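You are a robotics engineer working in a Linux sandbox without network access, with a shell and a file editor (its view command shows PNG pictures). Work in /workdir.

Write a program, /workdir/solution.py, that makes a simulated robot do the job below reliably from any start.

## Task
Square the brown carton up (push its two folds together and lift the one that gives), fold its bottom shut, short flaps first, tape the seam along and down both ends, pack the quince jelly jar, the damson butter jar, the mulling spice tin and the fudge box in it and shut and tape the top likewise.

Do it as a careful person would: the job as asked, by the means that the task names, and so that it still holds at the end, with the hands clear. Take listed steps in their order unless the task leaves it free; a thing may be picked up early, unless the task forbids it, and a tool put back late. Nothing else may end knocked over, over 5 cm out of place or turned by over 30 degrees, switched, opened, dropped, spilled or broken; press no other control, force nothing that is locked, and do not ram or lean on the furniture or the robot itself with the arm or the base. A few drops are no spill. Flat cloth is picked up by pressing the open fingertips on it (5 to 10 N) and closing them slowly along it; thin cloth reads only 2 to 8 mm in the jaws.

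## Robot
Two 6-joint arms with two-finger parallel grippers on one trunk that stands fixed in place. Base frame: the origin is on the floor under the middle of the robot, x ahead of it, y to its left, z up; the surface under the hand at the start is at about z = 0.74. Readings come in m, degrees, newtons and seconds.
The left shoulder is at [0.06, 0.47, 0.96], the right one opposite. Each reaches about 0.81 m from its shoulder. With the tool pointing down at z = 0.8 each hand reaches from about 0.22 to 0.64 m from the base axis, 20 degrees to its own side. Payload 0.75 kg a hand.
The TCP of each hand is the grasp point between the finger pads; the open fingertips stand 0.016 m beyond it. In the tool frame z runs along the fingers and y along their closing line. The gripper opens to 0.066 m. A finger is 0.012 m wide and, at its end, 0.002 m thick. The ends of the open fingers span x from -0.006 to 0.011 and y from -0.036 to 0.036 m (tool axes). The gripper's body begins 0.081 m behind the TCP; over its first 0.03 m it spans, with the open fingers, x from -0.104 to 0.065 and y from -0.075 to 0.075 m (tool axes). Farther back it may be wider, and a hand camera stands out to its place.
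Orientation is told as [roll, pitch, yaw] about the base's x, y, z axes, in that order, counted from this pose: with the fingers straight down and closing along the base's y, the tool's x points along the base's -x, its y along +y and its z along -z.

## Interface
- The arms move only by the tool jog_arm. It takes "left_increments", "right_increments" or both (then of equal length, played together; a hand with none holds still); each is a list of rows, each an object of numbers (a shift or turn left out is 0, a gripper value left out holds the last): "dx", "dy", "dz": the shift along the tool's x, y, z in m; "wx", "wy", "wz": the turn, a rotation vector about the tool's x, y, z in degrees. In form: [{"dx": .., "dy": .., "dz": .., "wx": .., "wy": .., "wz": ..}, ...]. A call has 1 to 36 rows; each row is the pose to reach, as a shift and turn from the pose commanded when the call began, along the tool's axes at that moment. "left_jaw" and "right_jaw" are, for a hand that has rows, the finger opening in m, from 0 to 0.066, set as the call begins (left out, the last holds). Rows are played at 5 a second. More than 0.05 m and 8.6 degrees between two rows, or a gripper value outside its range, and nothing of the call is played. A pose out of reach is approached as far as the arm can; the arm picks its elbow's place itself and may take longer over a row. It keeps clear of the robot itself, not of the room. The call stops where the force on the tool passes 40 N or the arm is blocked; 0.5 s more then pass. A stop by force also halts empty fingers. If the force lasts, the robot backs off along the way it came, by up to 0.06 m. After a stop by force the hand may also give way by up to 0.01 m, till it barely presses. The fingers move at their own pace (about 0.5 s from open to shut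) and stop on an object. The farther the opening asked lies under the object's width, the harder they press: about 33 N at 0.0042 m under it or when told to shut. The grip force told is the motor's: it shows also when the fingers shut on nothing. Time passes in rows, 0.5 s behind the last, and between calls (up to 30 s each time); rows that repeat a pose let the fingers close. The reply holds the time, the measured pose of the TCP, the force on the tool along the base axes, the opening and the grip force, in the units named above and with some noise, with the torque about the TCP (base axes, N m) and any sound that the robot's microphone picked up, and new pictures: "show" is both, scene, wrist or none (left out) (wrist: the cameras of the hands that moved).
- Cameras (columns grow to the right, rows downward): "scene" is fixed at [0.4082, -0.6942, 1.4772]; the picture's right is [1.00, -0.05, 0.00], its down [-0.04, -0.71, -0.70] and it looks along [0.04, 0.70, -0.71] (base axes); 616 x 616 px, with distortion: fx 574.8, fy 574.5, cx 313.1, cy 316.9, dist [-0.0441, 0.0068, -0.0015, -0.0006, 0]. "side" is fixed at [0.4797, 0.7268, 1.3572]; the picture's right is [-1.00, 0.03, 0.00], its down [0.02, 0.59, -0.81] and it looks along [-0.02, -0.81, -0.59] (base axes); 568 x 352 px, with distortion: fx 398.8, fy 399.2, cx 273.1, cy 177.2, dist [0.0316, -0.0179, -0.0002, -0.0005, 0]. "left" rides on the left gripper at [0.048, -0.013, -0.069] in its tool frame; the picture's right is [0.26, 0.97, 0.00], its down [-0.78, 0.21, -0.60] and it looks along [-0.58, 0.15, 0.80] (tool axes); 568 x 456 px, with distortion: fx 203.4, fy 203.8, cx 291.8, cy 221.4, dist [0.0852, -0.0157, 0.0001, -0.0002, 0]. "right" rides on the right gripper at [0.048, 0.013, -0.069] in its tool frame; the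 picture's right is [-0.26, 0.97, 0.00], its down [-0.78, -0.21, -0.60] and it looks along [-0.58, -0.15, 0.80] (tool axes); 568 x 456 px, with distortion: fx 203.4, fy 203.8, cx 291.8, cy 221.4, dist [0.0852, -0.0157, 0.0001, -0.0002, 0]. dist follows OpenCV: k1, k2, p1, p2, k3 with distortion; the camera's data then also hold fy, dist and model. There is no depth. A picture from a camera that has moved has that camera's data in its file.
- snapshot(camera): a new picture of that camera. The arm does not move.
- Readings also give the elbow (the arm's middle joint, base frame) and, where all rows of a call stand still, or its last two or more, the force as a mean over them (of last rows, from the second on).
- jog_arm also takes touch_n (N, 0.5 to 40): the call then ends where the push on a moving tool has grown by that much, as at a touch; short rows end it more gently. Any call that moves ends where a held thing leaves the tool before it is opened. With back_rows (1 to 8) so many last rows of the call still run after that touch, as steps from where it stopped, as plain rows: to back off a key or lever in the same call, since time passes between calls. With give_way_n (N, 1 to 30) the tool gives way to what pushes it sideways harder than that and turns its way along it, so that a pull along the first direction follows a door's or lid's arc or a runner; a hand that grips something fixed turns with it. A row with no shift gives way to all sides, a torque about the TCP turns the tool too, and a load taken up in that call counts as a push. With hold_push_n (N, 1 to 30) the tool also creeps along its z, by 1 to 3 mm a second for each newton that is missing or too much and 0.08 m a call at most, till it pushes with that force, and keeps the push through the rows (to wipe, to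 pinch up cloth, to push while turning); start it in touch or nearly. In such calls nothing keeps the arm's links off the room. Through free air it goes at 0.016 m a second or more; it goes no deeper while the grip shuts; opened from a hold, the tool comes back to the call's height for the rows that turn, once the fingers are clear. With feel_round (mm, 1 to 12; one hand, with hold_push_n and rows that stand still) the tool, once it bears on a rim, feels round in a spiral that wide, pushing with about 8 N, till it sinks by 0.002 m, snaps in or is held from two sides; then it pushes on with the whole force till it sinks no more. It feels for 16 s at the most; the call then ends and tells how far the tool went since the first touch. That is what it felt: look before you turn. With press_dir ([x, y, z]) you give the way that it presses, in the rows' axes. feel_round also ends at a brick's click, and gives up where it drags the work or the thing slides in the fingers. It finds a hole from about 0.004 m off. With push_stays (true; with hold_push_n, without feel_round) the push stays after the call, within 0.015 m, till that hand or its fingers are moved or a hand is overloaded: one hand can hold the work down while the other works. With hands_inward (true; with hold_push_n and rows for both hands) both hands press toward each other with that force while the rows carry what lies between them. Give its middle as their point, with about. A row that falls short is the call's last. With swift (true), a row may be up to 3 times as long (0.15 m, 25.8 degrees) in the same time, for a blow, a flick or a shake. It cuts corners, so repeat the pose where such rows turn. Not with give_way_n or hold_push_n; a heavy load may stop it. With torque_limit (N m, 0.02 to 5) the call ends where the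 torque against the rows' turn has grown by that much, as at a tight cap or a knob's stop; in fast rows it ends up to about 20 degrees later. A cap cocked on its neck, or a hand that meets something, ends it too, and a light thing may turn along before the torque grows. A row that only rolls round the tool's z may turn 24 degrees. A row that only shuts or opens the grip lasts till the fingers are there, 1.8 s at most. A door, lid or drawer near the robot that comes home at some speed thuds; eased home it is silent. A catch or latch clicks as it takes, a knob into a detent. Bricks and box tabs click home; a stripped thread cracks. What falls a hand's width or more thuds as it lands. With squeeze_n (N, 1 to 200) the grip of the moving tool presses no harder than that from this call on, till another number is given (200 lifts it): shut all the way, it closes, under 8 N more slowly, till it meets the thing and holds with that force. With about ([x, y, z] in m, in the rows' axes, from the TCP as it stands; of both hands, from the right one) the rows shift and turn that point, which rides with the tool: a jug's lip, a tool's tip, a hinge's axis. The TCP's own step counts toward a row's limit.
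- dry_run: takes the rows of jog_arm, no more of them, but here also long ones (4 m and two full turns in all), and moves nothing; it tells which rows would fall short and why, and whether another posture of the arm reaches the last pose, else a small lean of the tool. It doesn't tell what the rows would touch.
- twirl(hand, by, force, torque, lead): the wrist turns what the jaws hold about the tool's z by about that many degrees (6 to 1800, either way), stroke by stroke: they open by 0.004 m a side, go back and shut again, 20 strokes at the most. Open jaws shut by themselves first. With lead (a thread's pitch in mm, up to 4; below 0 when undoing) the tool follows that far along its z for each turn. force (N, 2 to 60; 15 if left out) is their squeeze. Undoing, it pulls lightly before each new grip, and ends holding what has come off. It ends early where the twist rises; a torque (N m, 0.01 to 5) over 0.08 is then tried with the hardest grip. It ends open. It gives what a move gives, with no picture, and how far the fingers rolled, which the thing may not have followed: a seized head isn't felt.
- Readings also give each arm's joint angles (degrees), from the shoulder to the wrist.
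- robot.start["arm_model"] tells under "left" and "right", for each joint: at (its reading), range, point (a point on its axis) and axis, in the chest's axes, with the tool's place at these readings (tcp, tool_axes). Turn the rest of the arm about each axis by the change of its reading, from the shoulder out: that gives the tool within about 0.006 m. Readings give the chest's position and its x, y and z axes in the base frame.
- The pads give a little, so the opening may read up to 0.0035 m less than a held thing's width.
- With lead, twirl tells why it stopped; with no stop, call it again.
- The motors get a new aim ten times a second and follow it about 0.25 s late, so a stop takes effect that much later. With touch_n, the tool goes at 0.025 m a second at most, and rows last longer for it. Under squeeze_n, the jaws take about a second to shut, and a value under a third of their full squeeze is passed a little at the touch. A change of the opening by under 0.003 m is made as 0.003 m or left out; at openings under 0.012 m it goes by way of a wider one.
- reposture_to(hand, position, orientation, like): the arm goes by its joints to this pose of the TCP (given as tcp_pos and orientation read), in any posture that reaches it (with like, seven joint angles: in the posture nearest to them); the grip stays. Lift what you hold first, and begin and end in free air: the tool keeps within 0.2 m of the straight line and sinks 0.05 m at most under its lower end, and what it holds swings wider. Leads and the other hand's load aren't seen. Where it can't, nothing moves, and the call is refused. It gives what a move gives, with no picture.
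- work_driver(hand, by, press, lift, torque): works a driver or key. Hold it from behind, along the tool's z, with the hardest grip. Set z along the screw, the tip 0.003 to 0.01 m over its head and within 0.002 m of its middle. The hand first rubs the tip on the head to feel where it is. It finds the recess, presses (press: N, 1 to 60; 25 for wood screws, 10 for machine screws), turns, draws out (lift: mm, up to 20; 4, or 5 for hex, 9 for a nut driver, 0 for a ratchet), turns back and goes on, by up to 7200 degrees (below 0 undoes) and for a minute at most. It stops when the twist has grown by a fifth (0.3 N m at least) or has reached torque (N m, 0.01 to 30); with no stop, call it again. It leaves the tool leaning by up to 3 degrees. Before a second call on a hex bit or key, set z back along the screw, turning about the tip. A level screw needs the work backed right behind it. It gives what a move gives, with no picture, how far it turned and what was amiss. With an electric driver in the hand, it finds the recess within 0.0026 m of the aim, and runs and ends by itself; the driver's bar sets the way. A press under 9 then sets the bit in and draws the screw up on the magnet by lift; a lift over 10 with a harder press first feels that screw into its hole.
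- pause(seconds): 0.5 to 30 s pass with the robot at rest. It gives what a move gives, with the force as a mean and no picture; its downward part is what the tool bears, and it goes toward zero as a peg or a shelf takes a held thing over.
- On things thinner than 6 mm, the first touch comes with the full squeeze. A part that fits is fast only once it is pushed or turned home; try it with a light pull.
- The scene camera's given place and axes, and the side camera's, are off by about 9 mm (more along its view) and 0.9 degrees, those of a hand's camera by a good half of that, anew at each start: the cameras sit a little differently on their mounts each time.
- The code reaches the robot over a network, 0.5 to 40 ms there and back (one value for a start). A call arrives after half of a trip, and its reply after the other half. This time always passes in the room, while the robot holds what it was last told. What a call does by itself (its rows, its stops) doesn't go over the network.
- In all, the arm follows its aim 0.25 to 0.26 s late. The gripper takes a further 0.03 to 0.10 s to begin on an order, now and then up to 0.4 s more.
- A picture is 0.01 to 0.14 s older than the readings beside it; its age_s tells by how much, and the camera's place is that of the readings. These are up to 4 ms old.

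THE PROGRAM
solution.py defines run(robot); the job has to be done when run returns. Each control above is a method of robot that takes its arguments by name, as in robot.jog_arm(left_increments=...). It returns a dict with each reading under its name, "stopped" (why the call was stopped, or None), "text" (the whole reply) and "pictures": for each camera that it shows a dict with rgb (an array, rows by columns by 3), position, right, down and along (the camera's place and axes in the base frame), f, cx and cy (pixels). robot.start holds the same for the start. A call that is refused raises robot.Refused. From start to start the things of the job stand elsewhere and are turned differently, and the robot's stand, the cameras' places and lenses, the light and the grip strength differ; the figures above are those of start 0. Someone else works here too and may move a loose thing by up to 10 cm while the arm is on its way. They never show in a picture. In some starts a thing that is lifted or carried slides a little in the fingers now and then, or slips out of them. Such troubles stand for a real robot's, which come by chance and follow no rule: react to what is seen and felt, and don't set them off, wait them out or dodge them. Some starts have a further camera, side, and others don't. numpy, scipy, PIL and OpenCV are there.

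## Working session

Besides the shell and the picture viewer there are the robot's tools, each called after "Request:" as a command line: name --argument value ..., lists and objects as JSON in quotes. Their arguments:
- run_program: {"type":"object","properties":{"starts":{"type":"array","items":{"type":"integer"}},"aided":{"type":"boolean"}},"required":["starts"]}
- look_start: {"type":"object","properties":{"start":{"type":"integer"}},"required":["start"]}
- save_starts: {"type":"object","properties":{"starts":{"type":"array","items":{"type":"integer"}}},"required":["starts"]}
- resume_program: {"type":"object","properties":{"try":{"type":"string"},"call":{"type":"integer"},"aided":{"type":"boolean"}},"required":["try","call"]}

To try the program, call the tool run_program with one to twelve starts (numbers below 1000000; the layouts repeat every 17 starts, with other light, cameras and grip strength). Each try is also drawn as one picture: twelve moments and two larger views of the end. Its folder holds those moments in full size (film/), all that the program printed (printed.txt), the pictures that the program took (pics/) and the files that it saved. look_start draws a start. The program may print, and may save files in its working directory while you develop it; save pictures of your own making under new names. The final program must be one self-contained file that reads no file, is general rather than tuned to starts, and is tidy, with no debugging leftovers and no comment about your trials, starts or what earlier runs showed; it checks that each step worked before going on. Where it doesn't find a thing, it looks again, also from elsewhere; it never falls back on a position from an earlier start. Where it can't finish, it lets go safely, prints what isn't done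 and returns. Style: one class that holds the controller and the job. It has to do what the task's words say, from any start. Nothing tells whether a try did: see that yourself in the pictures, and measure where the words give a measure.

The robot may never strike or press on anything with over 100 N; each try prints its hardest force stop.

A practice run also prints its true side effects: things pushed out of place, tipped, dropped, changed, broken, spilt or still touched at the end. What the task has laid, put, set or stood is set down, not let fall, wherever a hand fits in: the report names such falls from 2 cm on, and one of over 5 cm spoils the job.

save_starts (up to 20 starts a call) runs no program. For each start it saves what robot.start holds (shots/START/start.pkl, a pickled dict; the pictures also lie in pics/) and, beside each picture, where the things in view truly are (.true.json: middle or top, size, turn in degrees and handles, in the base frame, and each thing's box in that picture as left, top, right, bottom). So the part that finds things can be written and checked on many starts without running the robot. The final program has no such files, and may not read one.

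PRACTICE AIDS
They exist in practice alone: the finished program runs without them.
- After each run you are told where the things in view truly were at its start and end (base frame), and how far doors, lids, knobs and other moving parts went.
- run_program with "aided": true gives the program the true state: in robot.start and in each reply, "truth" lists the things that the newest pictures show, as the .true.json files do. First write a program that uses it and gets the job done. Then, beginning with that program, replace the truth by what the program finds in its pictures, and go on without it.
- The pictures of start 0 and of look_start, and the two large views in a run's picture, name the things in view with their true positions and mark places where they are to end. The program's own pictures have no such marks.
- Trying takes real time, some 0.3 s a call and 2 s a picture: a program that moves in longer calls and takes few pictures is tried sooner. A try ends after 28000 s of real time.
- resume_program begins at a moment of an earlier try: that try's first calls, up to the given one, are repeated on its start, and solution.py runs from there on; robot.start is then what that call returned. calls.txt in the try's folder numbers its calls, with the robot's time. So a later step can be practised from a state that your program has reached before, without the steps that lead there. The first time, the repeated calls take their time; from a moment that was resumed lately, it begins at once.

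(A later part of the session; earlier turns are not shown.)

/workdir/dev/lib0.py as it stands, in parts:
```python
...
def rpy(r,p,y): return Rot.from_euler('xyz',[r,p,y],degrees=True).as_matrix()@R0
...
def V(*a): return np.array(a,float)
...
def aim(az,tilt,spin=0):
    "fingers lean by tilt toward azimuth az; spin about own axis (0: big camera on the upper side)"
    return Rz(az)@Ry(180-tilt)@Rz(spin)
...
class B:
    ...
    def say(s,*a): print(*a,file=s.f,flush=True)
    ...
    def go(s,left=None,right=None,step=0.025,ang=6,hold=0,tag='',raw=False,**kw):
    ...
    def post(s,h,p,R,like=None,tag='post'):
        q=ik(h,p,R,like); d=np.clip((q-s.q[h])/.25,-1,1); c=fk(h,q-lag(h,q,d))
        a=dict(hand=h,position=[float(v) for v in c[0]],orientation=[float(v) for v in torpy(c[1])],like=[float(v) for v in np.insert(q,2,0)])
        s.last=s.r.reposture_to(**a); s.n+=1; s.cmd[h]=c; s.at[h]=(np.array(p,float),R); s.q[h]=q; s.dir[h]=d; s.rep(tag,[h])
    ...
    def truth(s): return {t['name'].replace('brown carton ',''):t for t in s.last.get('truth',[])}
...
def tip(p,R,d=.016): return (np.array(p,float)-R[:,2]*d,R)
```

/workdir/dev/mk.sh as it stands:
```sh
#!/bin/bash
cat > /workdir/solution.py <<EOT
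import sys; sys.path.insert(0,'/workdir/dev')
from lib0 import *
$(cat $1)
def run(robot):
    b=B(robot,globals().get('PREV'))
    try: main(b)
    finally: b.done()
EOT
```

View /tmp/m.png

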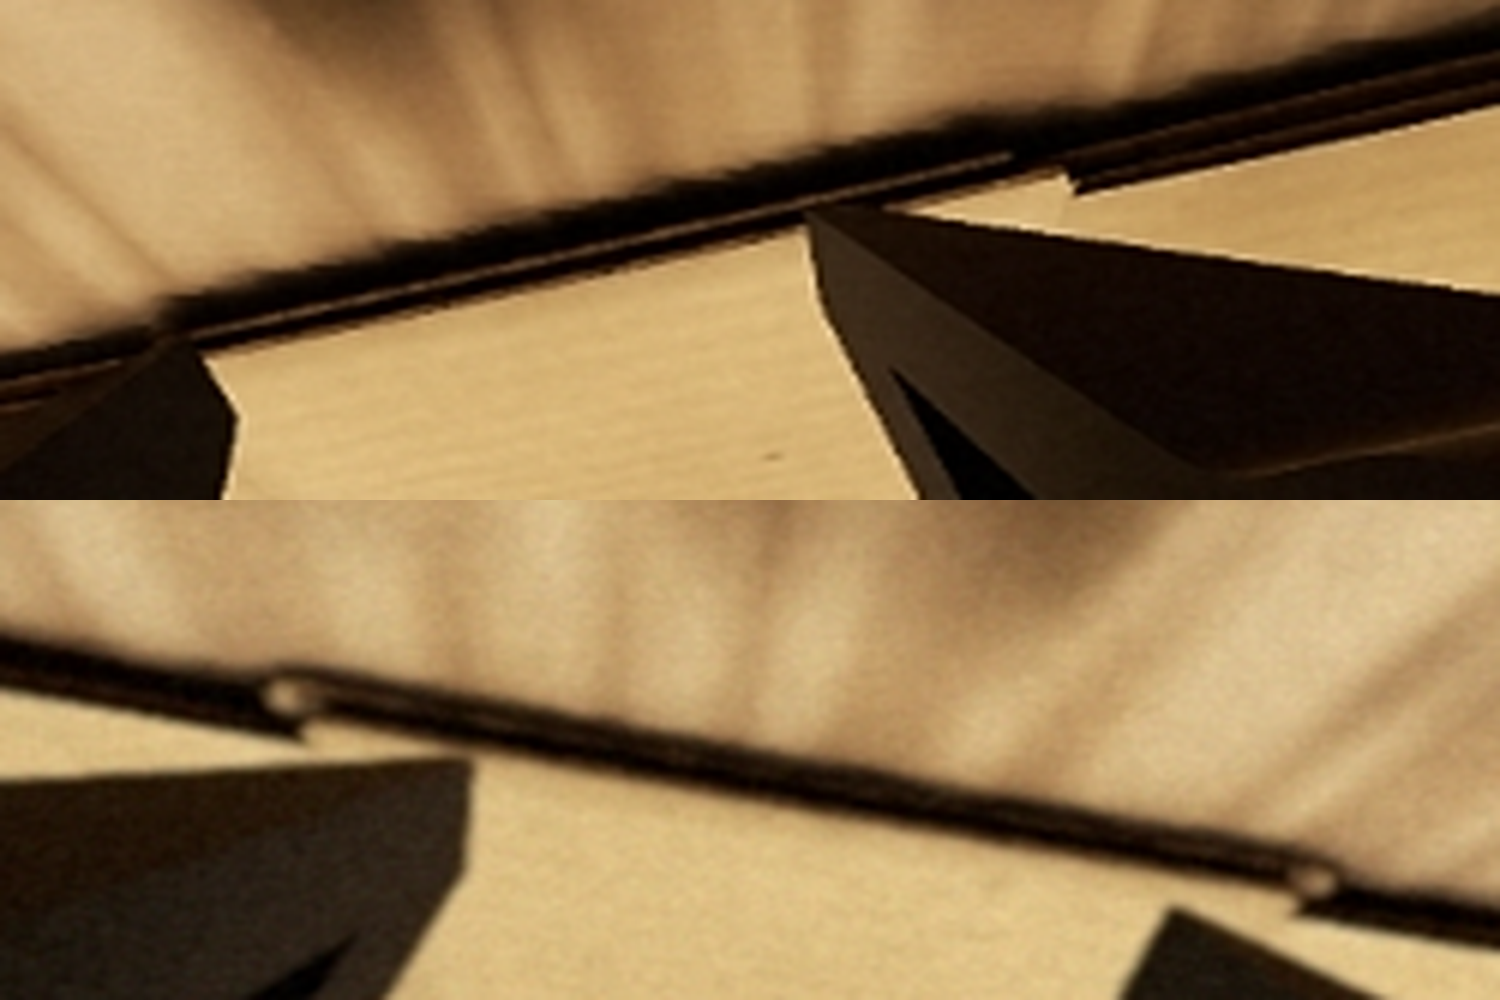

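View /workdir/runs/005_start0/film.png

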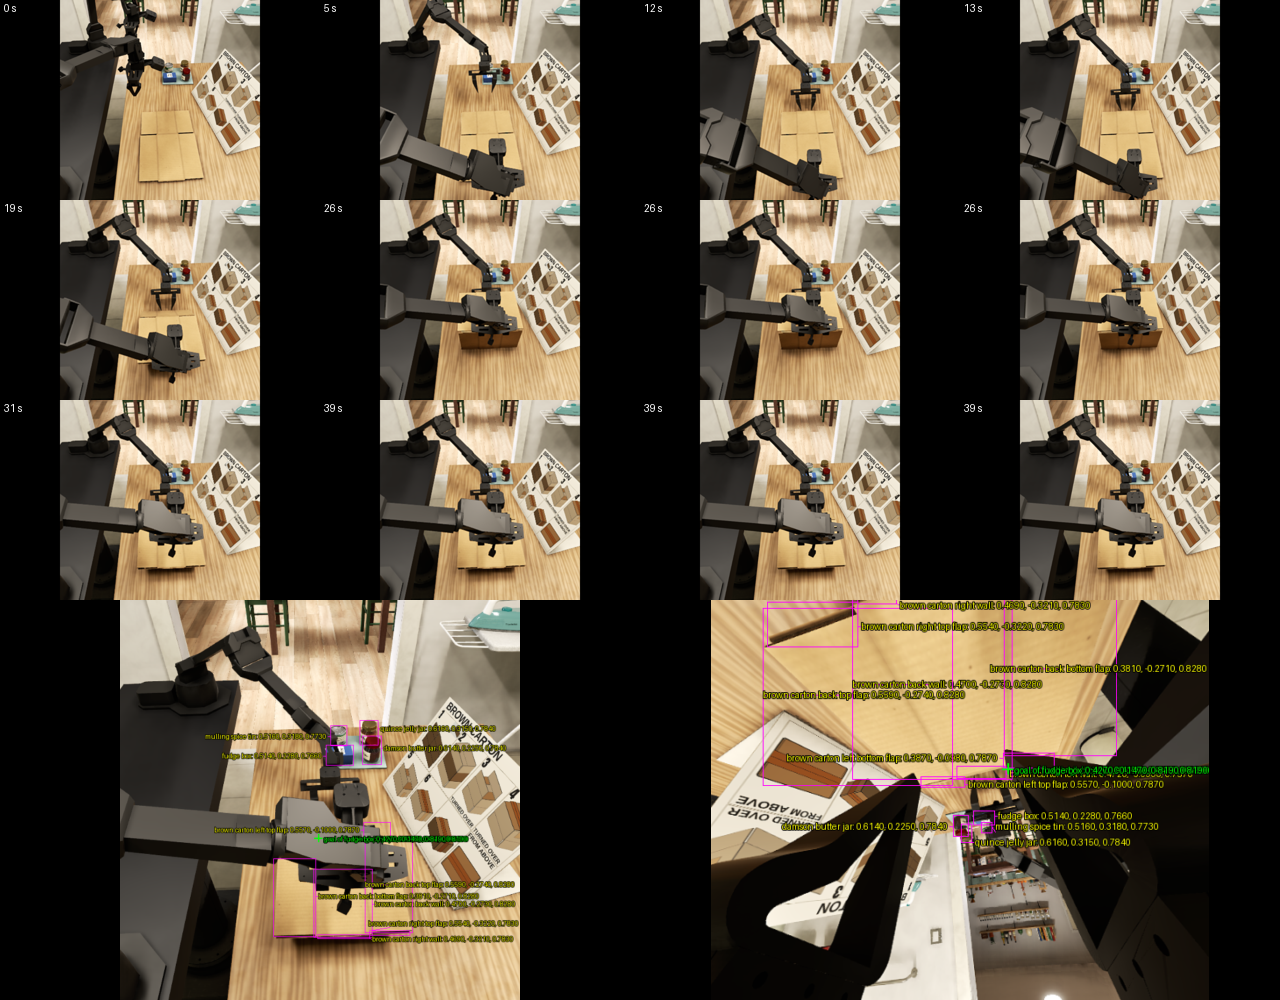

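```bash
cd /workdir/dev; cat > e8.py <<'EOF'
def main(b):
    fake='Fake' in str(b.r)
    def T(): return b.truth()['brown carton']['centre'][:2]
    def ang():
        t=b.truth()
        return t['left wall']['now'] if 'left wall' in t else t['right wall']['now']
    def lowz(R,w):
        return -min((R@V(x,y,0))[2] for x in (-.006,.008) for y in (-w/2,w/2))
    def attempt(RL,wl,RR,wr,first=False,c=.024):
        cx,cy=T(); yl=cy+.113; yr=cy-.263
        zl=.74+lowz(RL,wl); zr=.74+lowz(RR,wr)
        L=lambda dy,dz: tip((cx,yl+.004+dy,zl+dz),RL)
        def Rr(a,c,dz=0): return tip((cx,yl-(.376+.004-c)*np.cos(np.radians(a)),zr+dz+.376*np.sin(np.radians(a))),RR)
        if first: b.post('left',*L(.02,.06)); b.post('right',*Rr(0,-.02,.06))
        b.go(left=[L(.02,.03),L(.015,-.002)],right=[Rr(0,-.02,.03),Rr(0,-.015,-.002)],left_jaw=wl,right_jaw=wr,ang=7.5)
        b.go(left=L(-.005,-.002),right=Rr(0,c,-.002),step=.012)
        for a in (3,7,12,17):
            b.go(right=Rr(a,c),left=b.at['left'],step=.012,tag=f'a={a}')
            if ang()>4: return True,Rr
        b.go(right=[Rr(8,c),Rr(0,c*.5),Rr(0,-.02)])
        return False,Rr
    def flatten(RR):
        cx,cy=T()
        b.go(right=[(b.at['right'][0]+V(0,-.04,0),RR),tip((cx,cy-.29,.89),RR),tip((cx,cy-.1,.89),RR),tip((cx,cy-.11,.8),RR),tip((cx,cy-.13,.748),RR),tip((cx,cy-.14,.8),RR),tip((cx,cy-.28,.8),RR)],left=(b.at['left'][0]+V(0,.02,.01),b.at['left'][1]),tag='flatten')
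    Vs=[(aim(-90,35),.05,aim(90,25),.04),(aim(-90,18),.05,aim(90,25),.04),(aim(-90,18),.05,aim(90,12),.04),(aim(-90,18),.05,aim(90,38),.04),(aim(-90,48),.05,aim(90,25),.04),(rpy(-30,0,0),0,aim(90,25),.04),(rpy(-30,0,0),0,aim(90,12),.04)]
    res=[]
    for i,v in enumerate(Vs):
        b.say('=== variant',i)
        ok,_=attempt(*v,first=i==0); res.append(ok)
        if ok and i<len(Vs)-1: flatten(v[2])
    b.say(res)
EOF
./mk.sh e8.py; python3 fake.py 4
```

```text
Traceback (most recent call last):
  File "/workdir/dev/fake.py", line 41, in <module>
    g=runpy.run_path('/workdir/solution.py'); r=Fake(g.get('PREV')); g['run'](r); print('ok, sim s',round(r.L['time']-r.t0))
                                                                     ~~~~~~~~^^^
  File "/workdir/solution.py", line 36, in run
    try: main(b)
         ~~~~^^^
  File "/workdir/solution.py", line 31, in main
    ok,_=attempt(*v,first=i==0); res.append(ok)
         ~~~~~~~^^^^^^^^^^^^^^^
  File "/workdir/solution.py", line 17, in attempt
    b.go(left=[L(.02,.03),L(.015,-.002)],right=[Rr(0,-.02,.03),Rr(0,-.015,-.002)],left_jaw=wl,right_jaw=wr,ang=7.5)
    ~~~~^^^^^^^^^^^^^^^^^^^^^^^^^^^^^^^^^^^^^^^^^^^^^^^^^^^^^^^^^^^^^^^^^^^^^^^^^^^^^^^^^^^^^^^^^^^^^^^^^^^^^^^^^^^
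  File "/workdir/dev/lib0.py", line 118, in go
    s.last=s.r.jog_arm(**a); s.n+=1
           ~~~~~~~~~~~^^^^^
  File "/workdir/dev/fake.py", line 30, in jog_arm
    assert np.linalg.norm(q-pp)<.05 and np.linalg.norm(torv(pR.T@Q))<8.6,('row too long',q-pp,torv(pR.T@Q))
           ^^^^^^^^^^^^^^^^^^^^^^^^^^^^^^^^^^^^^^^^^^^^^^^^^^^^^^^^^^^^^
AssertionError: ('row too long', array([0.0034, 0.0081, 0.0205]), array([-1.1672, -8.5447,  0.1364]))
```

Request:
run_program --starts '[4]' --aided true

```text
start 4: the program ran to its end; ended at 72 s after 51 calls; force stops 5, the hardest at 59 N; side effects: none; picture: runs/011_start4/film.png
truly, at the start (base frame, m): brown carton middle [0.37, -0.04, 0.742], turned -90.0 degrees; quince jelly jar middle [0.446, 0.358, 0.784], turned -79.0 degrees; brown carton inside top [0.325, -0.04, 0.818], turned -90.0 degrees; damson butter jar middle [0.453, 0.268, 0.784], turned -79.0 degrees; mulling spice tin middle [0.347, 0.35, 0.773], turned -93.0 degrees; fudge box middle [0.354, 0.26, 0.766], turned -82.0 degrees; brown carton left wall middle [0.37, -0.005, 0.748], turned to 2.0 degrees (shut 90.0, open 0.0); brown carton left bottom flap middle [0.285, -0.005, 0.748], turned to 0.0 degrees (shut 90.0, open 0.0); brown carton front bottom flap middle [0.281, -0.04, 0.742], turned to 0.0 degrees (shut 90.0, open 0.0); brown carton left top flap middle [0.455, -0.005, 0.748], turned to 0.0 degrees (shut 90.0, open 0.0); brown carton front top flap middle [0.459, -0.04, 0.742], turned to 0.0 degrees (shut 90.0, open 0.0); brown carton back wall middle [0.37, -0.19, 0.751], turned to 178.0 degrees (shut 90.0, open 0.0); brown carton back bottom flap middle [0.281, -0.19, 0.751], turned to 0.0 degrees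 (shut 90.0, open 0.0); brown carton back top flap middle [0.459, -0.19, 0.751], turned to 0.0 degrees (shut 90.0, open 0.0); preserves board middle [0.4, 0.309, 0.744], turned -85.0 degrees; carton leaflet middle [0.696, -0.008, 0.873], turned -107.0 degrees
truly, at the end (base frame, m): brown carton middle [0.365, -0.006, 0.742], turned -88.0 degrees; quince jelly jar middle [0.446, 0.358, 0.784], turned -79.0 degrees; brown carton inside top [0.32, -0.007, 0.818], turned -88.0 degrees; damson butter jar middle [0.453, 0.268, 0.784], turned -79.0 degrees; mulling spice tin middle [0.347, 0.35, 0.773], turned -93.0 degrees; fudge box middle [0.354, 0.26, 0.766], turned -82.0 degrees; brown carton left wall middle [0.363, 0.029, 0.748], turned to 2.0 degrees (shut 90.0, open 0.0); brown carton left top flap middle [0.448, 0.032, 0.748], turned to 0.0 degrees (shut 90.0, open 0.0); brown carton left bottom flap middle [0.279, 0.027, 0.748], turned to 0.0 degrees (shut 90.0, open 0.0); brown carton right wall middle [0.37, -0.191, 0.744], turned to 2.0 degrees (shut 90.0, open 0.0); brown carton front top flap middle [0.453, -0.003, 0.742], turned to -0.0 degrees (shut 90.0, open 0.0); brown carton front bottom flap middle [0.276, -0.009, 0.742], turned to 0.0 degrees (shut 90.0, open 0.0); brown carton right top flap middle [0.455, -0.188, 0.744], turned to 0.0 degrees (shut 90.0, open 0.0); brown carton back wall middle [0.369, -0.156, 0.751], turned to 178.0 degrees (shut 90.0, open 0.0); red tape gun middle [0.427, -0.459, 0.769], turned 17.0 degrees; brown carton back bottom flap middle [0.28, -0.158, 0.751], turned to 0.0 degrees (shut 90.0, open 0.0)
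truly, parts that move: brown carton left wall turns from 90 (shut) to 0 (open) degrees: 2 at the start, 2 to 2 on the way, 2 at the end; brown carton left bottom flap turns from 90 (shut) to 0 (open) degrees: 0 at the start, 0 to 0 on the way, 0 at the end; brown carton front bottom flap turns from 90 (shut) to 0 (open) degrees: 0 at the start, 0 to 0 on the way, 0 at the end; brown carton left top flap turns from 90 (shut) to 0 (open) degrees: 0 at the start, 0 to 0 on the way, 0 at the end; brown carton front top flap turns from 90 (shut) to 0 (open) degrees: 0 at the start, 0 to 0 on the way, -0 at the end; brown carton back wall turns from 90 (shut) to 0 (open) degrees: 178 at the start, 178 to 178 on the way, 178 at the end; brown carton back bottom flap turns from 90 (shut) to 0 (open) degrees: 0 at the start, 0 to 0 on the way, 0 at the end; brown carton back top flap turns from 90 (shut) to 0 (open) degrees: 0 at the start, 0 to 0 on the way, 0 at the end
```

```bash
cd /workdir; d=$(ls -td runs/*|head -1); python3 - $d <<'EOF'
import sys,re
t=open(sys.argv[1]+'/out.txt').read()
t=re.sub(r' (bb|bt|bw|fb|ft|lb|lt|rb|rt)=\S+','',t); t=re.sub(r' (er|q)=\[[^]]*\]| w=\S+| g=\S+|p=\[[^]]*\]|t=\S+|G\[.*','',t); t=re.sub(r' +',' ',t.replace('\n   ',' | ').replace('\n  ',' | '))
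print(t)
EOF
```

```text
=== variant 0
[1] post W=6 C[0.37, -0.04, 0.742] yaw -90.0 tilt 0 lw=2 | l e=[2 0 2] F=[5 0 5]
[2] post W=12 C[0.37, -0.04, 0.742] yaw -90.0 tilt 0 lw=2 | r e=[ 1 1 -1] F=[13 3 -5]
[3] W=16 C[0.37, -0.04, 0.742] yaw -90.0 tilt 0 lw=2 | l e=[0 0 5] F=[-10 12 14] | r e=[ 0 -3 7] F=[-13 -12 28]
[4] W=18 stopped in row 2 (right hand): the force on the tool passed its limit at 59 N (the readings are from after the stop); the commanded pose is now the measured one C[0.37, -0.04, 0.742] yaw -90.0 tilt 0 lw=2 | l e=[ 4 14 5] F=[ 11 -13 -4] | r e=[ 0 -42 7] F=[ 6 -1 3] | > stops so far: 1, the hardest at 59 N | > stopped in row 2 (right hand): the force on the tool passed its limit at 59 N (the readings are from after the stop); the commanded pose is now the measured one
[5] a=3 W=21 C[0.37, -0.04, 0.742] yaw -90.0 tilt 0 lw=2 | l e=[1 1 0] F=[ 7 -5 -6] | r e=[ 2 -1 2] F=[-1 -1 -8] | > stops so far: 1, the hardest at 59 N
[6] a=7 W=23 C[0.37, -0.04, 0.742] yaw -90.0 tilt 0 lw=2 | l e=[1 1 0] F=[ 6 -4 -4] | r e=[3 1 3] F=[ -3 -1 -10] | > stops so far: 1, the hardest at 59 N
[7] a=12 W=25 C[0.37, -0.04, 0.742] yaw -90.0 tilt 0 lw=2 | l e=[1 1 0] F=[ 5 -4 -4] | r e=[2 0 2] F=[-2 -1 -9] | > stops so far: 1, the hardest at 59 N
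[8] a=17 W=29 C[0.37, -0.04, 0.742] yaw -90.0 tilt 0 lw=2 | l e=[1 1 0] F=[ 5 -4 -4] | r e=[ 3 -1 2] F=[ -1 -2 -10] | > stops so far: 1, the hardest at 59 N
[9] W=34 C[0.37, -0.04, 0.742] yaw -90.0 tilt 0 lw=2 | r e=[7 3 9] F=[ 8 2 -4] | > stops so far: 1, the hardest at 59 N
=== variant 1
[10] W=38 C[0.37, -0.04, 0.742] yaw -90.0 tilt 0 lw=2 | l e=[ 4 1 10] F=[-9 11 6] | r e=[ 4 -1 7] F=[-15 -7 18] | > stops so far: 1, the hardest at 59 N
[11] W=40 stopped in row 3 (right hand): the force on the tool passed its limit at 57 N (the readings are from after the stop); the commanded pose is now the measured one C[0.37, -0.04, 0.742] yaw -90.0 tilt 0 lw=2 | l e=[ 4 13 5] F=[ 10 -10 -1] | r e=[ 4 -39 8] F=[ 4 0 -2] | > stops so far: 2, the hardest at 59 N | > stopped in row 3 (right hand): the force on the tool passed its limit at 57 N (the readings are from after the stop); the commanded pose is now the measured one
[12] a=3 W=44 C[0.37, -0.04, 0.742] yaw -90.0 tilt 0 lw=2 | l e=[0 0 0] F=[ 3 -3 -5] | r e=[ 5 -2 3] F=[-4 -1 -9] | > stops so far: 2, the hardest at 59 N
[13] a=7 W=46 C[0.37, -0.04, 0.742] yaw -90.0 tilt 0 lw=2 | l e=[0 0 1] F=[ 3 -4 -6] | r e=[ 5 -1 3] F=[ -2 -2 -10] | > stops so far: 2, the hardest at 59 N
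[14] a=12 W=49 C[0.37, -0.04, 0.742] yaw -90.0 tilt 0 lw=2 | l e=[1 0 1] F=[ 3 -3 -6] | r e=[3 0 4] F=[ -2 0 -10] | > stops so far: 2, the hardest at 59 N
[15] a=17 W=51 C[0.37, -0.04, 0.742] yaw -90.0 tilt 0 lw=2 | l e=[1 0 1] F=[ 4 -4 -5] | r e=[ 3 -2 3] F=[ -1 -1 -10] | > stops so far: 2, the hardest at 59 N
[16] W=55 C[0.369, -0.052, 0.742] yaw -89.0 tilt 0 lw=2 | r e=[11 3 10] F=[6 2 1] | > stops so far: 2, the hardest at 59 N
=== variant 2
[17] W=59 C[0.369, -0.052, 0.742] yaw -89.0 tilt 0 lw=2 | l e=[ 6 -3 17] F=[-10 11 5] | r e=[3 2 6] F=[-8 -4 7] | > stops so far: 2, the hardest at 59 N
[18] W=62 C[0.362, -0.029, 0.742] yaw -87.0 tilt 0 lw=2 | l e=[ 6 -2 17] F=[-11 12 4] | r e=[5 0 6] F=[-11 -5 5] | > stops so far: 2, the hardest at 59 N
[19] a=3 W=64 C[0.362, -0.028, 0.742] yaw -87.0 tilt 0 lw=2 | l e=[ 6 -2 17] F=[-11 12 3] | r e=[4 0 3] F=[ -2 -2 -10] | > stops so far: 2, the hardest at 59 N
[20] a=7 W=66 C[0.362, -0.028, 0.742] yaw -87.0 tilt 0 lw=2 | l e=[ 7 -3 17] F=[-10 10 3] | r e=[2 0 3] F=[ -2 -1 -10] | > stops so far: 2, the hardest at 59 N
[21] a=12 W=69 C[0.362, -0.028, 0.742] yaw -87.0 tilt 0 lw=2 | l e=[ 7 -3 18] F=[-8 10 4] | r e=[ 1 -1 2] F=[ -2 -3 -10] | > stops so far: 2, the hardest at 59 N
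[22] a=17 W=72 C[0.362, -0.028, 0.742] yaw -87.0 tilt 0 lw=2 | l e=[ 7 -3 18] F=[-8 8 4] | r e=[1 0 1] F=[-1 -1 -9] | > stops so far: 2, the hardest at 59 N
[23] W=76 C[0.362, -0.028, 0.742] yaw -87.0 tilt 0 lw=2 | r e=[5 1 5] F=[11 4 -9] | > stops so far: 2, the hardest at 59 N
=== variant 3
[24] W=79 C[0.362, -0.028, 0.742] yaw -87.0 tilt 0 lw=2 | l e=[ 4 -3 17] F=[-8 9 5] | r e=[5 0 9] F=[-15 -8 20] | > stops so far: 2, the hardest at 59 N
[25] W=82 stopped in row 3 (right hand): the force on the tool passed its limit at 47 N (the readings are from after the stop); the commanded pose is now the measured one C[0.362, -0.028, 0.742] yaw -87.0 tilt 0 lw=2 | l e=[ 2 10 11] F=[ 9 -10 -5] | r e=[ 7 -39 9] F=[1 1 0] | > stops so far: 3, the hardest at 59 N | > stopped in row 3 (right hand): the force on the tool passed its limit at 47 N (the readings are from after the stop); the commanded pose is now the measured one
[26] a=3 W=87 C[0.362, -0.021, 0.742] yaw -88.0 tilt 0 lw=2 | l e=[ 1 1 -1] F=[ 2 -1 -8] | r e=[2 0 3] F=[-1 -2 -8] | > stops so far: 3, the hardest at 59 N
[27] a=7 W=89 C[0.362, -0.021, 0.742] yaw -88.0 tilt 0 lw=2 | l e=[0 1 0] F=[ 4 -3 -7] | r e=[ 3 -1 2] F=[ 0 -1 -10] | > stops so far: 3, the hardest at 59 N
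[28] a=12 W=93 C[0.362, -0.021, 0.742] yaw -88.0 tilt 0 lw=2 | l e=[1 0 0] F=[ 4 -2 -7] | r e=[ 2 -1 0] F=[ -3 -1 -10] | > stops so far: 3, the hardest at 59 N
[29] a=17 W=96 C[0.362, -0.021, 0.742] yaw -88.0 tilt 0 lw=2 | l e=[1 0 1] F=[ 4 -3 -7] | r e=[ 2 -1 2] F=[ -1 -1 -10] | > stops so far: 3, the hardest at 59 N
[30] W=103 C[0.362, -0.021, 0.742] yaw -88.0 tilt 0 lw=2 | r e=[4 2 7] F=[ 8 3 -3] | > stops so far: 3, the hardest at 59 N
=== variant 4
[31] W=109 C[0.362, -0.021, 0.742] yaw -88.0 tilt 0 lw=2 | l e=[ 4 -5 17] F=[-8 7 7] | r e=[ 4 -1 7] F=[-10 -9 18] | > stops so far: 3, the hardest at 59 N
[32] W=113 stopped in row 3 (right hand): the force on the tool passed its limit at 40 N (the readings are from after the stop); the commanded pose is now the measured one C[0.362, -0.021, 0.742] yaw -88.0 tilt 0 lw=2 | l e=[ 6 6 15] F=[ 6 -5 -5] | r e=[ 7 -35 7] F=[ 6 4 -1] | > stops so far: 4, the hardest at 59 N | > stopped in row 3 (right hand): the force on the tool passed its limit at 40 N (the readings are from after the stop); the commanded pose is now the measured one
[33] a=3 W=117 C[0.362, -0.021, 0.742] yaw -88.0 tilt 0 lw=2 | l e=[0 1 0] F=[ 2 -2 -5] | r e=[ 3 -3 2] F=[-3 -2 -9] | > stops so far: 4, the hardest at 59 N
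[34] a=7 W=120 C[0.362, -0.021, 0.742] yaw -88.0 tilt 0 lw=2 | l e=[0 0 1] F=[ 2 -2 -6] | r e=[ 1 -3 2] F=[-2 0 -9] | > stops so far: 4, the hardest at 59 N
[35] a=12 W=124 C[0.362, -0.021, 0.742] yaw -88.0 tilt 0 lw=2 | l e=[0 0 1] F=[ 2 -2 -7] | r e=[ 1 -3 3] F=[ -2 -1 -10] | > stops so far: 4, the hardest at 59 N
[36] a=17 W=127 C[0.362, -0.021, 0.742] yaw -88.0 tilt 0 lw=2 | l e=[0 1 1] F=[ 2 -1 -6] | r e=[-1 -4 2] F=[-2 -1 -9] | > stops so far: 4, the hardest at 59 N
[37] W=134 C[0.362, -0.021, 0.742] yaw -88.0 tilt 0 lw=2 | r e=[ 6 -2 7] F=[ 9 3 -6] | > stops so far: 4, the hardest at 59 N
=== variant 5
[38] W=144 C[0.362, -0.021, 0.742] yaw -88.0 tilt 0 lw=2 | l e=[ 4 -2 13] F=[-8 8 7] | r e=[ 5 -3 7] F=[-10 -10 21] | > stops so far: 4, the hardest at 59 N
[39] W=148 stopped in row 3 (right hand): the force on the tool passed its limit at 54 N (the readings are from after the stop); the commanded pose is now the measured one C[0.362, -0.021, 0.742] yaw -88.0 tilt 0 lw=2 | l e=[ 4 11 9] F=[ 7 -7 -4] | r e=[ 5 -42 7] F=[0 0 1] | > stops so far: 5, the hardest at 59 N | > stopped in row 3 (right hand): the force on the tool passed its limit at 54 N (the readings are from after the stop); the commanded pose is now the measured one
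[40] a=3 W=152 C[0.362, -0.021, 0.742] yaw -88.0 tilt 0 lw=2 | l e=[0 1 0] F=[-3 2 -4] | r e=[3 0 2] F=[-4 -1 -9] | > stops so far: 5, the hardest at 59 N
[41] a=7 W=155 C[0.362, -0.021, 0.742] yaw -88.0 tilt 0 lw=2 | l e=[0 0 0] F=[-1 2 -4] | r e=[3 0 2] F=[-2 -2 -9] | > stops so far: 5, the hardest at 59 N
[42] a=12 W=158 C[0.362, -0.021, 0.742] yaw -88.0 tilt 0 lw=2 | l e=[1 0 1] F=[-1 2 -5] | r e=[ 5 -1 3] F=[-2 -1 -9] | > stops so far: 5, the hardest at 59 N
[43] a=17 W=161 C[0.362, -0.021, 0.742] yaw -88.0 tilt 0 lw=2 | l e=[1 0 1] F=[-1 1 -5] | r e=[ 3 -2 1] F=[ -1 -2 -10] | > stops so far: 5, the hardest at 59 N
[44] W=169 C[0.361, -0.028, 0.742] yaw -87.0 tilt 0 lw=2 | r e=[8 2 9] F=[ 7 2 -5] | > stops so far: 5, the hardest at 59 N
=== variant 6
[45] W=173 C[0.361, -0.028, 0.742] yaw -87.0 tilt 0 lw=2 | l e=[ 5 -2 14] F=[-8 8 7] | r e=[ 6 -1 6] F=[-11 -5 6] | > stops so far: 5, the hardest at 59 N
[46] W=177 C[0.364, -0.008, 0.742] yaw -88.0 tilt 0 lw=2 | l e=[ 4 -1 14] F=[-8 9 6] | r e=[ 6 -4 6] F=[-9 -9 8] | > stops so far: 5, the hardest at 59 N
[47] a=3 W=181 C[0.365, -0.006, 0.742] yaw -88.0 tilt 0 lw=2 | l e=[ 5 -1 15] F=[-8 10 6] | r e=[5 0 3] F=[ 1 1 -9] | > stops so far: 5, the hardest at 59 N
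[48] a=7 W=185 C[0.365, -0.006, 0.742] yaw -88.0 tilt 0 lw=2 | l e=[ 4 -1 15] F=[-7 8 5] | r e=[3 0 2] F=[ -3 -2 -10] | > stops so far: 5, the hardest at 59 N
[49] a=12 W=189 C[0.365, -0.006, 0.742] yaw -88.0 tilt 0 lw=2 | l e=[ 5 -2 15] F=[-5 8 5] | r e=[4 0 2] F=[ -1 -2 -10] | > stops so far: 5, the hardest at 59 N
[50] a=17 W=192 C[0.365, -0.006, 0.742] yaw -88.0 tilt 0 lw=2 | l e=[ 5 -2 15] F=[-5 7 4] | r e=[ 3 -2 2] F=[ -1 -1 -10] | > stops so far: 5, the hardest at 59 N
[51] W=198 C[0.365, -0.006, 0.742] yaw -88.0 tilt 0 lw=2 | r e=[6 4 4] F=[11 5 -6] | > stops so far: 5, the hardest at 59 N
[False, False, False, False, False, False, False]
```

```bash
cd /workdir; ls; ls dev runs; cat dev/lib0.py
```

```text
dev
pics
runs
shots
solution.py
start0
dev:
__pycache__
an1.py
an2.py
e1.py
e2.py
e3.py
e4.py
e5.py
e6.py
e7.py
e8.py
fake.py
lib0.py
mk.sh
mont.py

runs:
002_start0
003_start0
004_start0
005_start0
006_start0
007_start0
008_start0
009_start0
010_start0
011_start4
import numpy as np, json, pickle, os, time
from scipy.spatial.transform import Rotation as Rot
np.set_printoptions(precision=4, suppress=True, linewidth=200)
R0=np.diag([-1.,1,-1])
def rpy(r,p,y): return Rot.from_euler('xyz',[r,p,y],degrees=True).as_matrix()@R0
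def torpy(R): return Rot.from_matrix(R@R0).as_euler('xyz',degrees=True)
def rv(v): return Rot.from_rotvec(np.asarray(v,float),degrees=True).as_matrix()
def torv(R): return Rot.from_matrix(R).as_rotvec(degrees=True)
def V(*a): return np.array(a,float)
def unit(v): v=np.asarray(v,float); return v/np.linalg.norm(v)
def frame(z,y):
    z=unit(z); y=np.asarray(y,float); y=unit(y-z*(y@z)); return np.stack([np.cross(y,z),y,z],1)
def aim(az,tilt,spin=0):
    "fingers lean by tilt toward azimuth az; spin about own axis (0: big camera on the upper side)"
    return Rz(az)@Ry(180-tilt)@Rz(spin)
def Rz(a): c,s=np.cos(np.radians(a)),np.sin(np.radians(a)); return np.array([[c,-s,0],[s,c,0],[0,0,1]])
def Ry(a): c,s=np.cos(np.radians(a)),np.sin(np.radians(a)); return np.array([[c,0,s],[0,1,0],[-s,0,c]])
def Rx(a): c,s=np.cos(np.radians(a)),np.sin(np.radians(a)); return np.array([[1,0,0],[0,c,-s],[0,s,c]])
H=('left','right')
SH={'left':V(.06,.47,.96),'right':V(.06,-.47,.96)}
SG={'left':V(-1,1,1,-1,1,-1),'right':V(1,1,1,1,1,1)}
LIM=np.array([[-175,175],[-104,70],[2,178],[-175,175],[-105,126],[-175,175]],float)
LW=0.1997
def fk(h,q,full=False):
    q=np.array(q,float)*SG[h]
    A=Rz(q[0]); e=SH[h]+A@Ry(q[1])@V(.05955,0,.3); F=A@Ry(q[1]+q[2]); w=e+F[:,2]*.3
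    G=F@Rz(q[3]); R=G@Ry(q[4])@Rz(q[5]); p=w+R[:,2]*LW
    if full:
        ax=np.array([V(0,0,1),A[:,1],A[:,1],F[:,2],G[:,1],R[:,2]])*SG[h][:,None]
        return p,R,np.array([SH[h],SH[h],e,w,w,w]),ax
    return p,R
def ik(h,p,R,near=None,flip=False):
    w=p-R[:,2]*LW-SH[h]; q1=np.degrees(np.arctan2(w[1],w[0])); r=np.hypot(w[0],w[1]); d=np.hypot(r,w[2])
    a=np.hypot(.05955,.3); off=np.degrees(np.arctan2(.05955,.3))
    c=(a*a+d*d-.09)/(2*a*d)
    if abs(c)>1: return None
    q2=np.degrees(np.arctan2(r,w[2])-np.arccos(c))-off
    q3=180-np.degrees(np.arccos((a*a+.09-d*d)/(.6*a)))+off
    M=(Rz(q1)@Ry(q2+q3)).T@R
    S=[]
    for s in (1,-1):
        q5=s*np.degrees(np.arccos(np.clip(M[2,2],-1,1))); q4=np.degrees(np.arctan2(s*M[1,2],s*M[0,2])); q6=np.degrees(np.arctan2(s*M[2,1],-s*M[2,0]))
        S.append(V(q1,q2,q3,q4,q5,q6)*SG[h])
    if near is None: return S[int(flip)]
    return min(S,key=lambda q:np.abs(q-near).sum())
def margin(q): return -99 if q is None else min((q-LIM[:,0]).min(),(LIM[:,1]-q).min())
def q6(L,h): return np.array(L[h+'_joint angles'],float)[[0,1,3,4,5,6]]
def cstate(T):
    D={t['name'].replace('brown carton ',''):t for t in T or []}; o=''
    if 'brown carton' in D: t=D['brown carton']; o+=f"C{t['centre']} yaw {t['yaw']} tilt {t['tilt']} "
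    for k,t in sorted(D.items()):
        if 'now' in t: o+=''.join(w[0] for w in k.split()[:2])+f"={t['now']:.0f} "
    for k,t in D.items():
        if 'gun' in k: o+=f"G{t['centre']} yaw {t['yaw']} tilt {t['tilt']} "
    return o
def band(h,q,load=0.):
    p,R,P,A=fk(h,q,True); rad=unit(np.r_[(P[3]-SH[h])[:2],0])
    t=9.81*(.8*((P[1]+P[2])/2-P[1])+.75*((P[2]+P[3])/2-P[1])+.9*(P[3]+R[:,2]*.07-P[1]))@rad
    up=V(-.12,-.55+.12*t,0,-.2,-.22,-.2); dn=V(.12,.4+.25*t,.8,.2,.22,.2)
    return (up+dn)/2,(dn-up)/2
def lag(h,q,s):
    c,w=band(h,q); return c-w*s
class B:
    def __init__(s,robot,prev=None):
        s.t0=time.time(); s.r=robot; s.last=robot.start; s.n=0; s.f=open('out.txt','w'); s.log=[]
        s.cmd={h:(s.pose(h)[0],R0.copy()) for h in H}
        s.at={h:s.pose(h) for h in H}; s.q={h:q6(s.last,h) for h in H}; s.dir={h:np.zeros(6) for h in H}
        if prev:
            d,k=prev[:2]; lg=[e for e in pickle.load(open(f'/workdir/runs/{d}/log.pkl','rb')) if e['n']<=k]
            for a in ('cmd','at','q','dir'): setattr(s,a,dict(lg[-1][a]))
            s.n=prev[-1]; s.log=lg
            for e in s.log: e.pop('pic',None)
    def say(s,*a): print(*a,file=s.f,flush=True)
    def pose(s,h): return np.array(s.last[h+'_tcp_pos'],float),rpy(*s.last[h+'_orientation'])
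    def state(s): return dict(n=s.n,cmd=dict(s.cmd),at=dict(s.at),q=dict(s.q),dir=dict(s.dir))
    def rep(s,tag='',hands=H):
        L=s.last
        s.say(f"[{s.n}] {tag} t={L['time']} W={time.time()-s.t0:.0f} {L.get('stopped') or ''} {cstate(L.get('truth'))}")
        for h in hands:
            p,R=s.pose(h); cp,cR=s.at[h]
            s.say(f"   {h[0]} p={np.round(p,3)} e={np.round((p-cp)*1000).astype(int)} er={np.round(torv(R@cR.T),1)} F={np.round(L[h+'_wrist_force']).astype(int)} w={L[h+'_grip_width']} g={L[h+'_grasp_force']:.0f} q={q6(L,h).round().astype(int)}")
        for l in L['text'].split('\n'):
            if not l.startswith(('left_','right_','time','chest')) and 'allow a turn' not in l: s.say('   >',l)
        s.log.append(dict(s.state(),tag=tag,L={k:v for k,v in s.last.items() if k!='pictures'}))
        if s.last.get('pictures'): s.log[-1]['pics']={c:{k:v for k,v in p.items() if k!='rgb'} for c,p in s.last['pictures'].items()}
    def path(s,h,wps,step,ang):
        p,R=s.at[h]; out=[]
        for q,Q in wps:
            q=np.array(q,float); w=torv(R.T@Q)
            n=max(1,int(np.ceil(max(np.linalg.norm(q-p)/step,np.linalg.norm(w)/ang))))
            out+=[(p+(q-p)*i/n,R@rv(w*i/n)) for i in range(1,n+1)]
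            p,R=q,Q
        return out
    def go(s,left=None,right=None,step=0.025,ang=6,hold=0,tag='',raw=False,**kw):
        P={}; C={}
        for h,w in (('left',left),('right',right)):
            if w is None: continue
            if isinstance(w,tuple): w=[w]
            P[h]=list(w) if raw else s.path(h,w,step,ang)
        n=max(len(v) for v in P.values())+hold
        for h in P:
            P[h]+= [P[h][-1]]*(n-len(P[h])); q=s.q[h]; d=s.dir[h]; C[h]=[]
            for p,R in P[h]:
                q2=ik(h,p,R,q)
                if margin(q2)<0: raise RuntimeError(f'{h} out of reach {p} {torpy(R)} {q2}')
                d=np.clip(d+(q2-q)/.25,-1,1); q=q2
                C[h].append((fk(h,q-lag(h,q,d)),q,d))
        show=kw.pop('show',None)
        for i in range(0,n,36):
            a=dict(kw)
            for h in P:
                p,R=s.cmd[h]; rows=[]
                for (q,Q),_,_ in C[h][i:i+36]:
                    d=R.T@(q-p); w=torv(R.T@Q)
                    rows.append(dict(zip(('dx','dy','dz','wx','wy','wz'),map(float,[*d,*w]))))
                a[h+'_increments']=rows
            if show and i+36>=n: a['show']=show
            s.last=s.r.jog_arm(**a); s.n+=1
            for h in P: s.cmd[h],s.q[h],s.dir[h]=C[h][i:i+36][-1]; s.at[h]=P[h][i:i+36][-1]
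            st=s.last.get('stopped')
            s.rep(tag,list(P))
            if st:
                for h in P: s.at[h]=s.cmd[h]=s.pose(h); s.q[h]=q6(s.last,h)
                s.log[-1].update(s.state())
                return False
        return True
    def jaw(s,h,w,hold=3,**kw):
        return s.go(**{h:s.at[h],h+'_jaw':w},hold=hold,tag=f'jaw {w}',**kw)
    def post(s,h,p,R,like=None,tag='post'):
        q=ik(h,p,R,like); d=np.clip((q-s.q[h])/.25,-1,1); c=fk(h,q-lag(h,q,d))
        a=dict(hand=h,position=[float(v) for v in c[0]],orientation=[float(v) for v in torpy(c[1])],like=[float(v) for v in np.insert(q,2,0)])
        s.last=s.r.reposture_to(**a); s.n+=1; s.cmd[h]=c; s.at[h]=(np.array(p,float),R); s.q[h]=q; s.dir[h]=d; s.rep(tag,[h])
    def pause(s,t,hands=()):
        s.last=s.r.pause(seconds=t); s.n+=1; s.rep('pause',hands)
    def snap(s,*cs):
        for c in cs:
            r=s.r.snapshot(camera=c); s.pic=r['pictures'][c]; s.n+=1
            if 'truth' in r: s.last['truth']=r['truth']
            s.log.append(dict(s.state(),tag='snap '+c,L={**s.last,**r,'pictures':None},pic={k:v for k,v in s.pic.items()}))
    def truth(s): return {t['name'].replace('brown carton ',''):t for t in s.last.get('truth',[])}
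    def done(s): pickle.dump(s.log,open('log.pkl','wb'))
def tip(p,R,d=.016): return (np.array(p,float)-R[:,2]*d,R)
```

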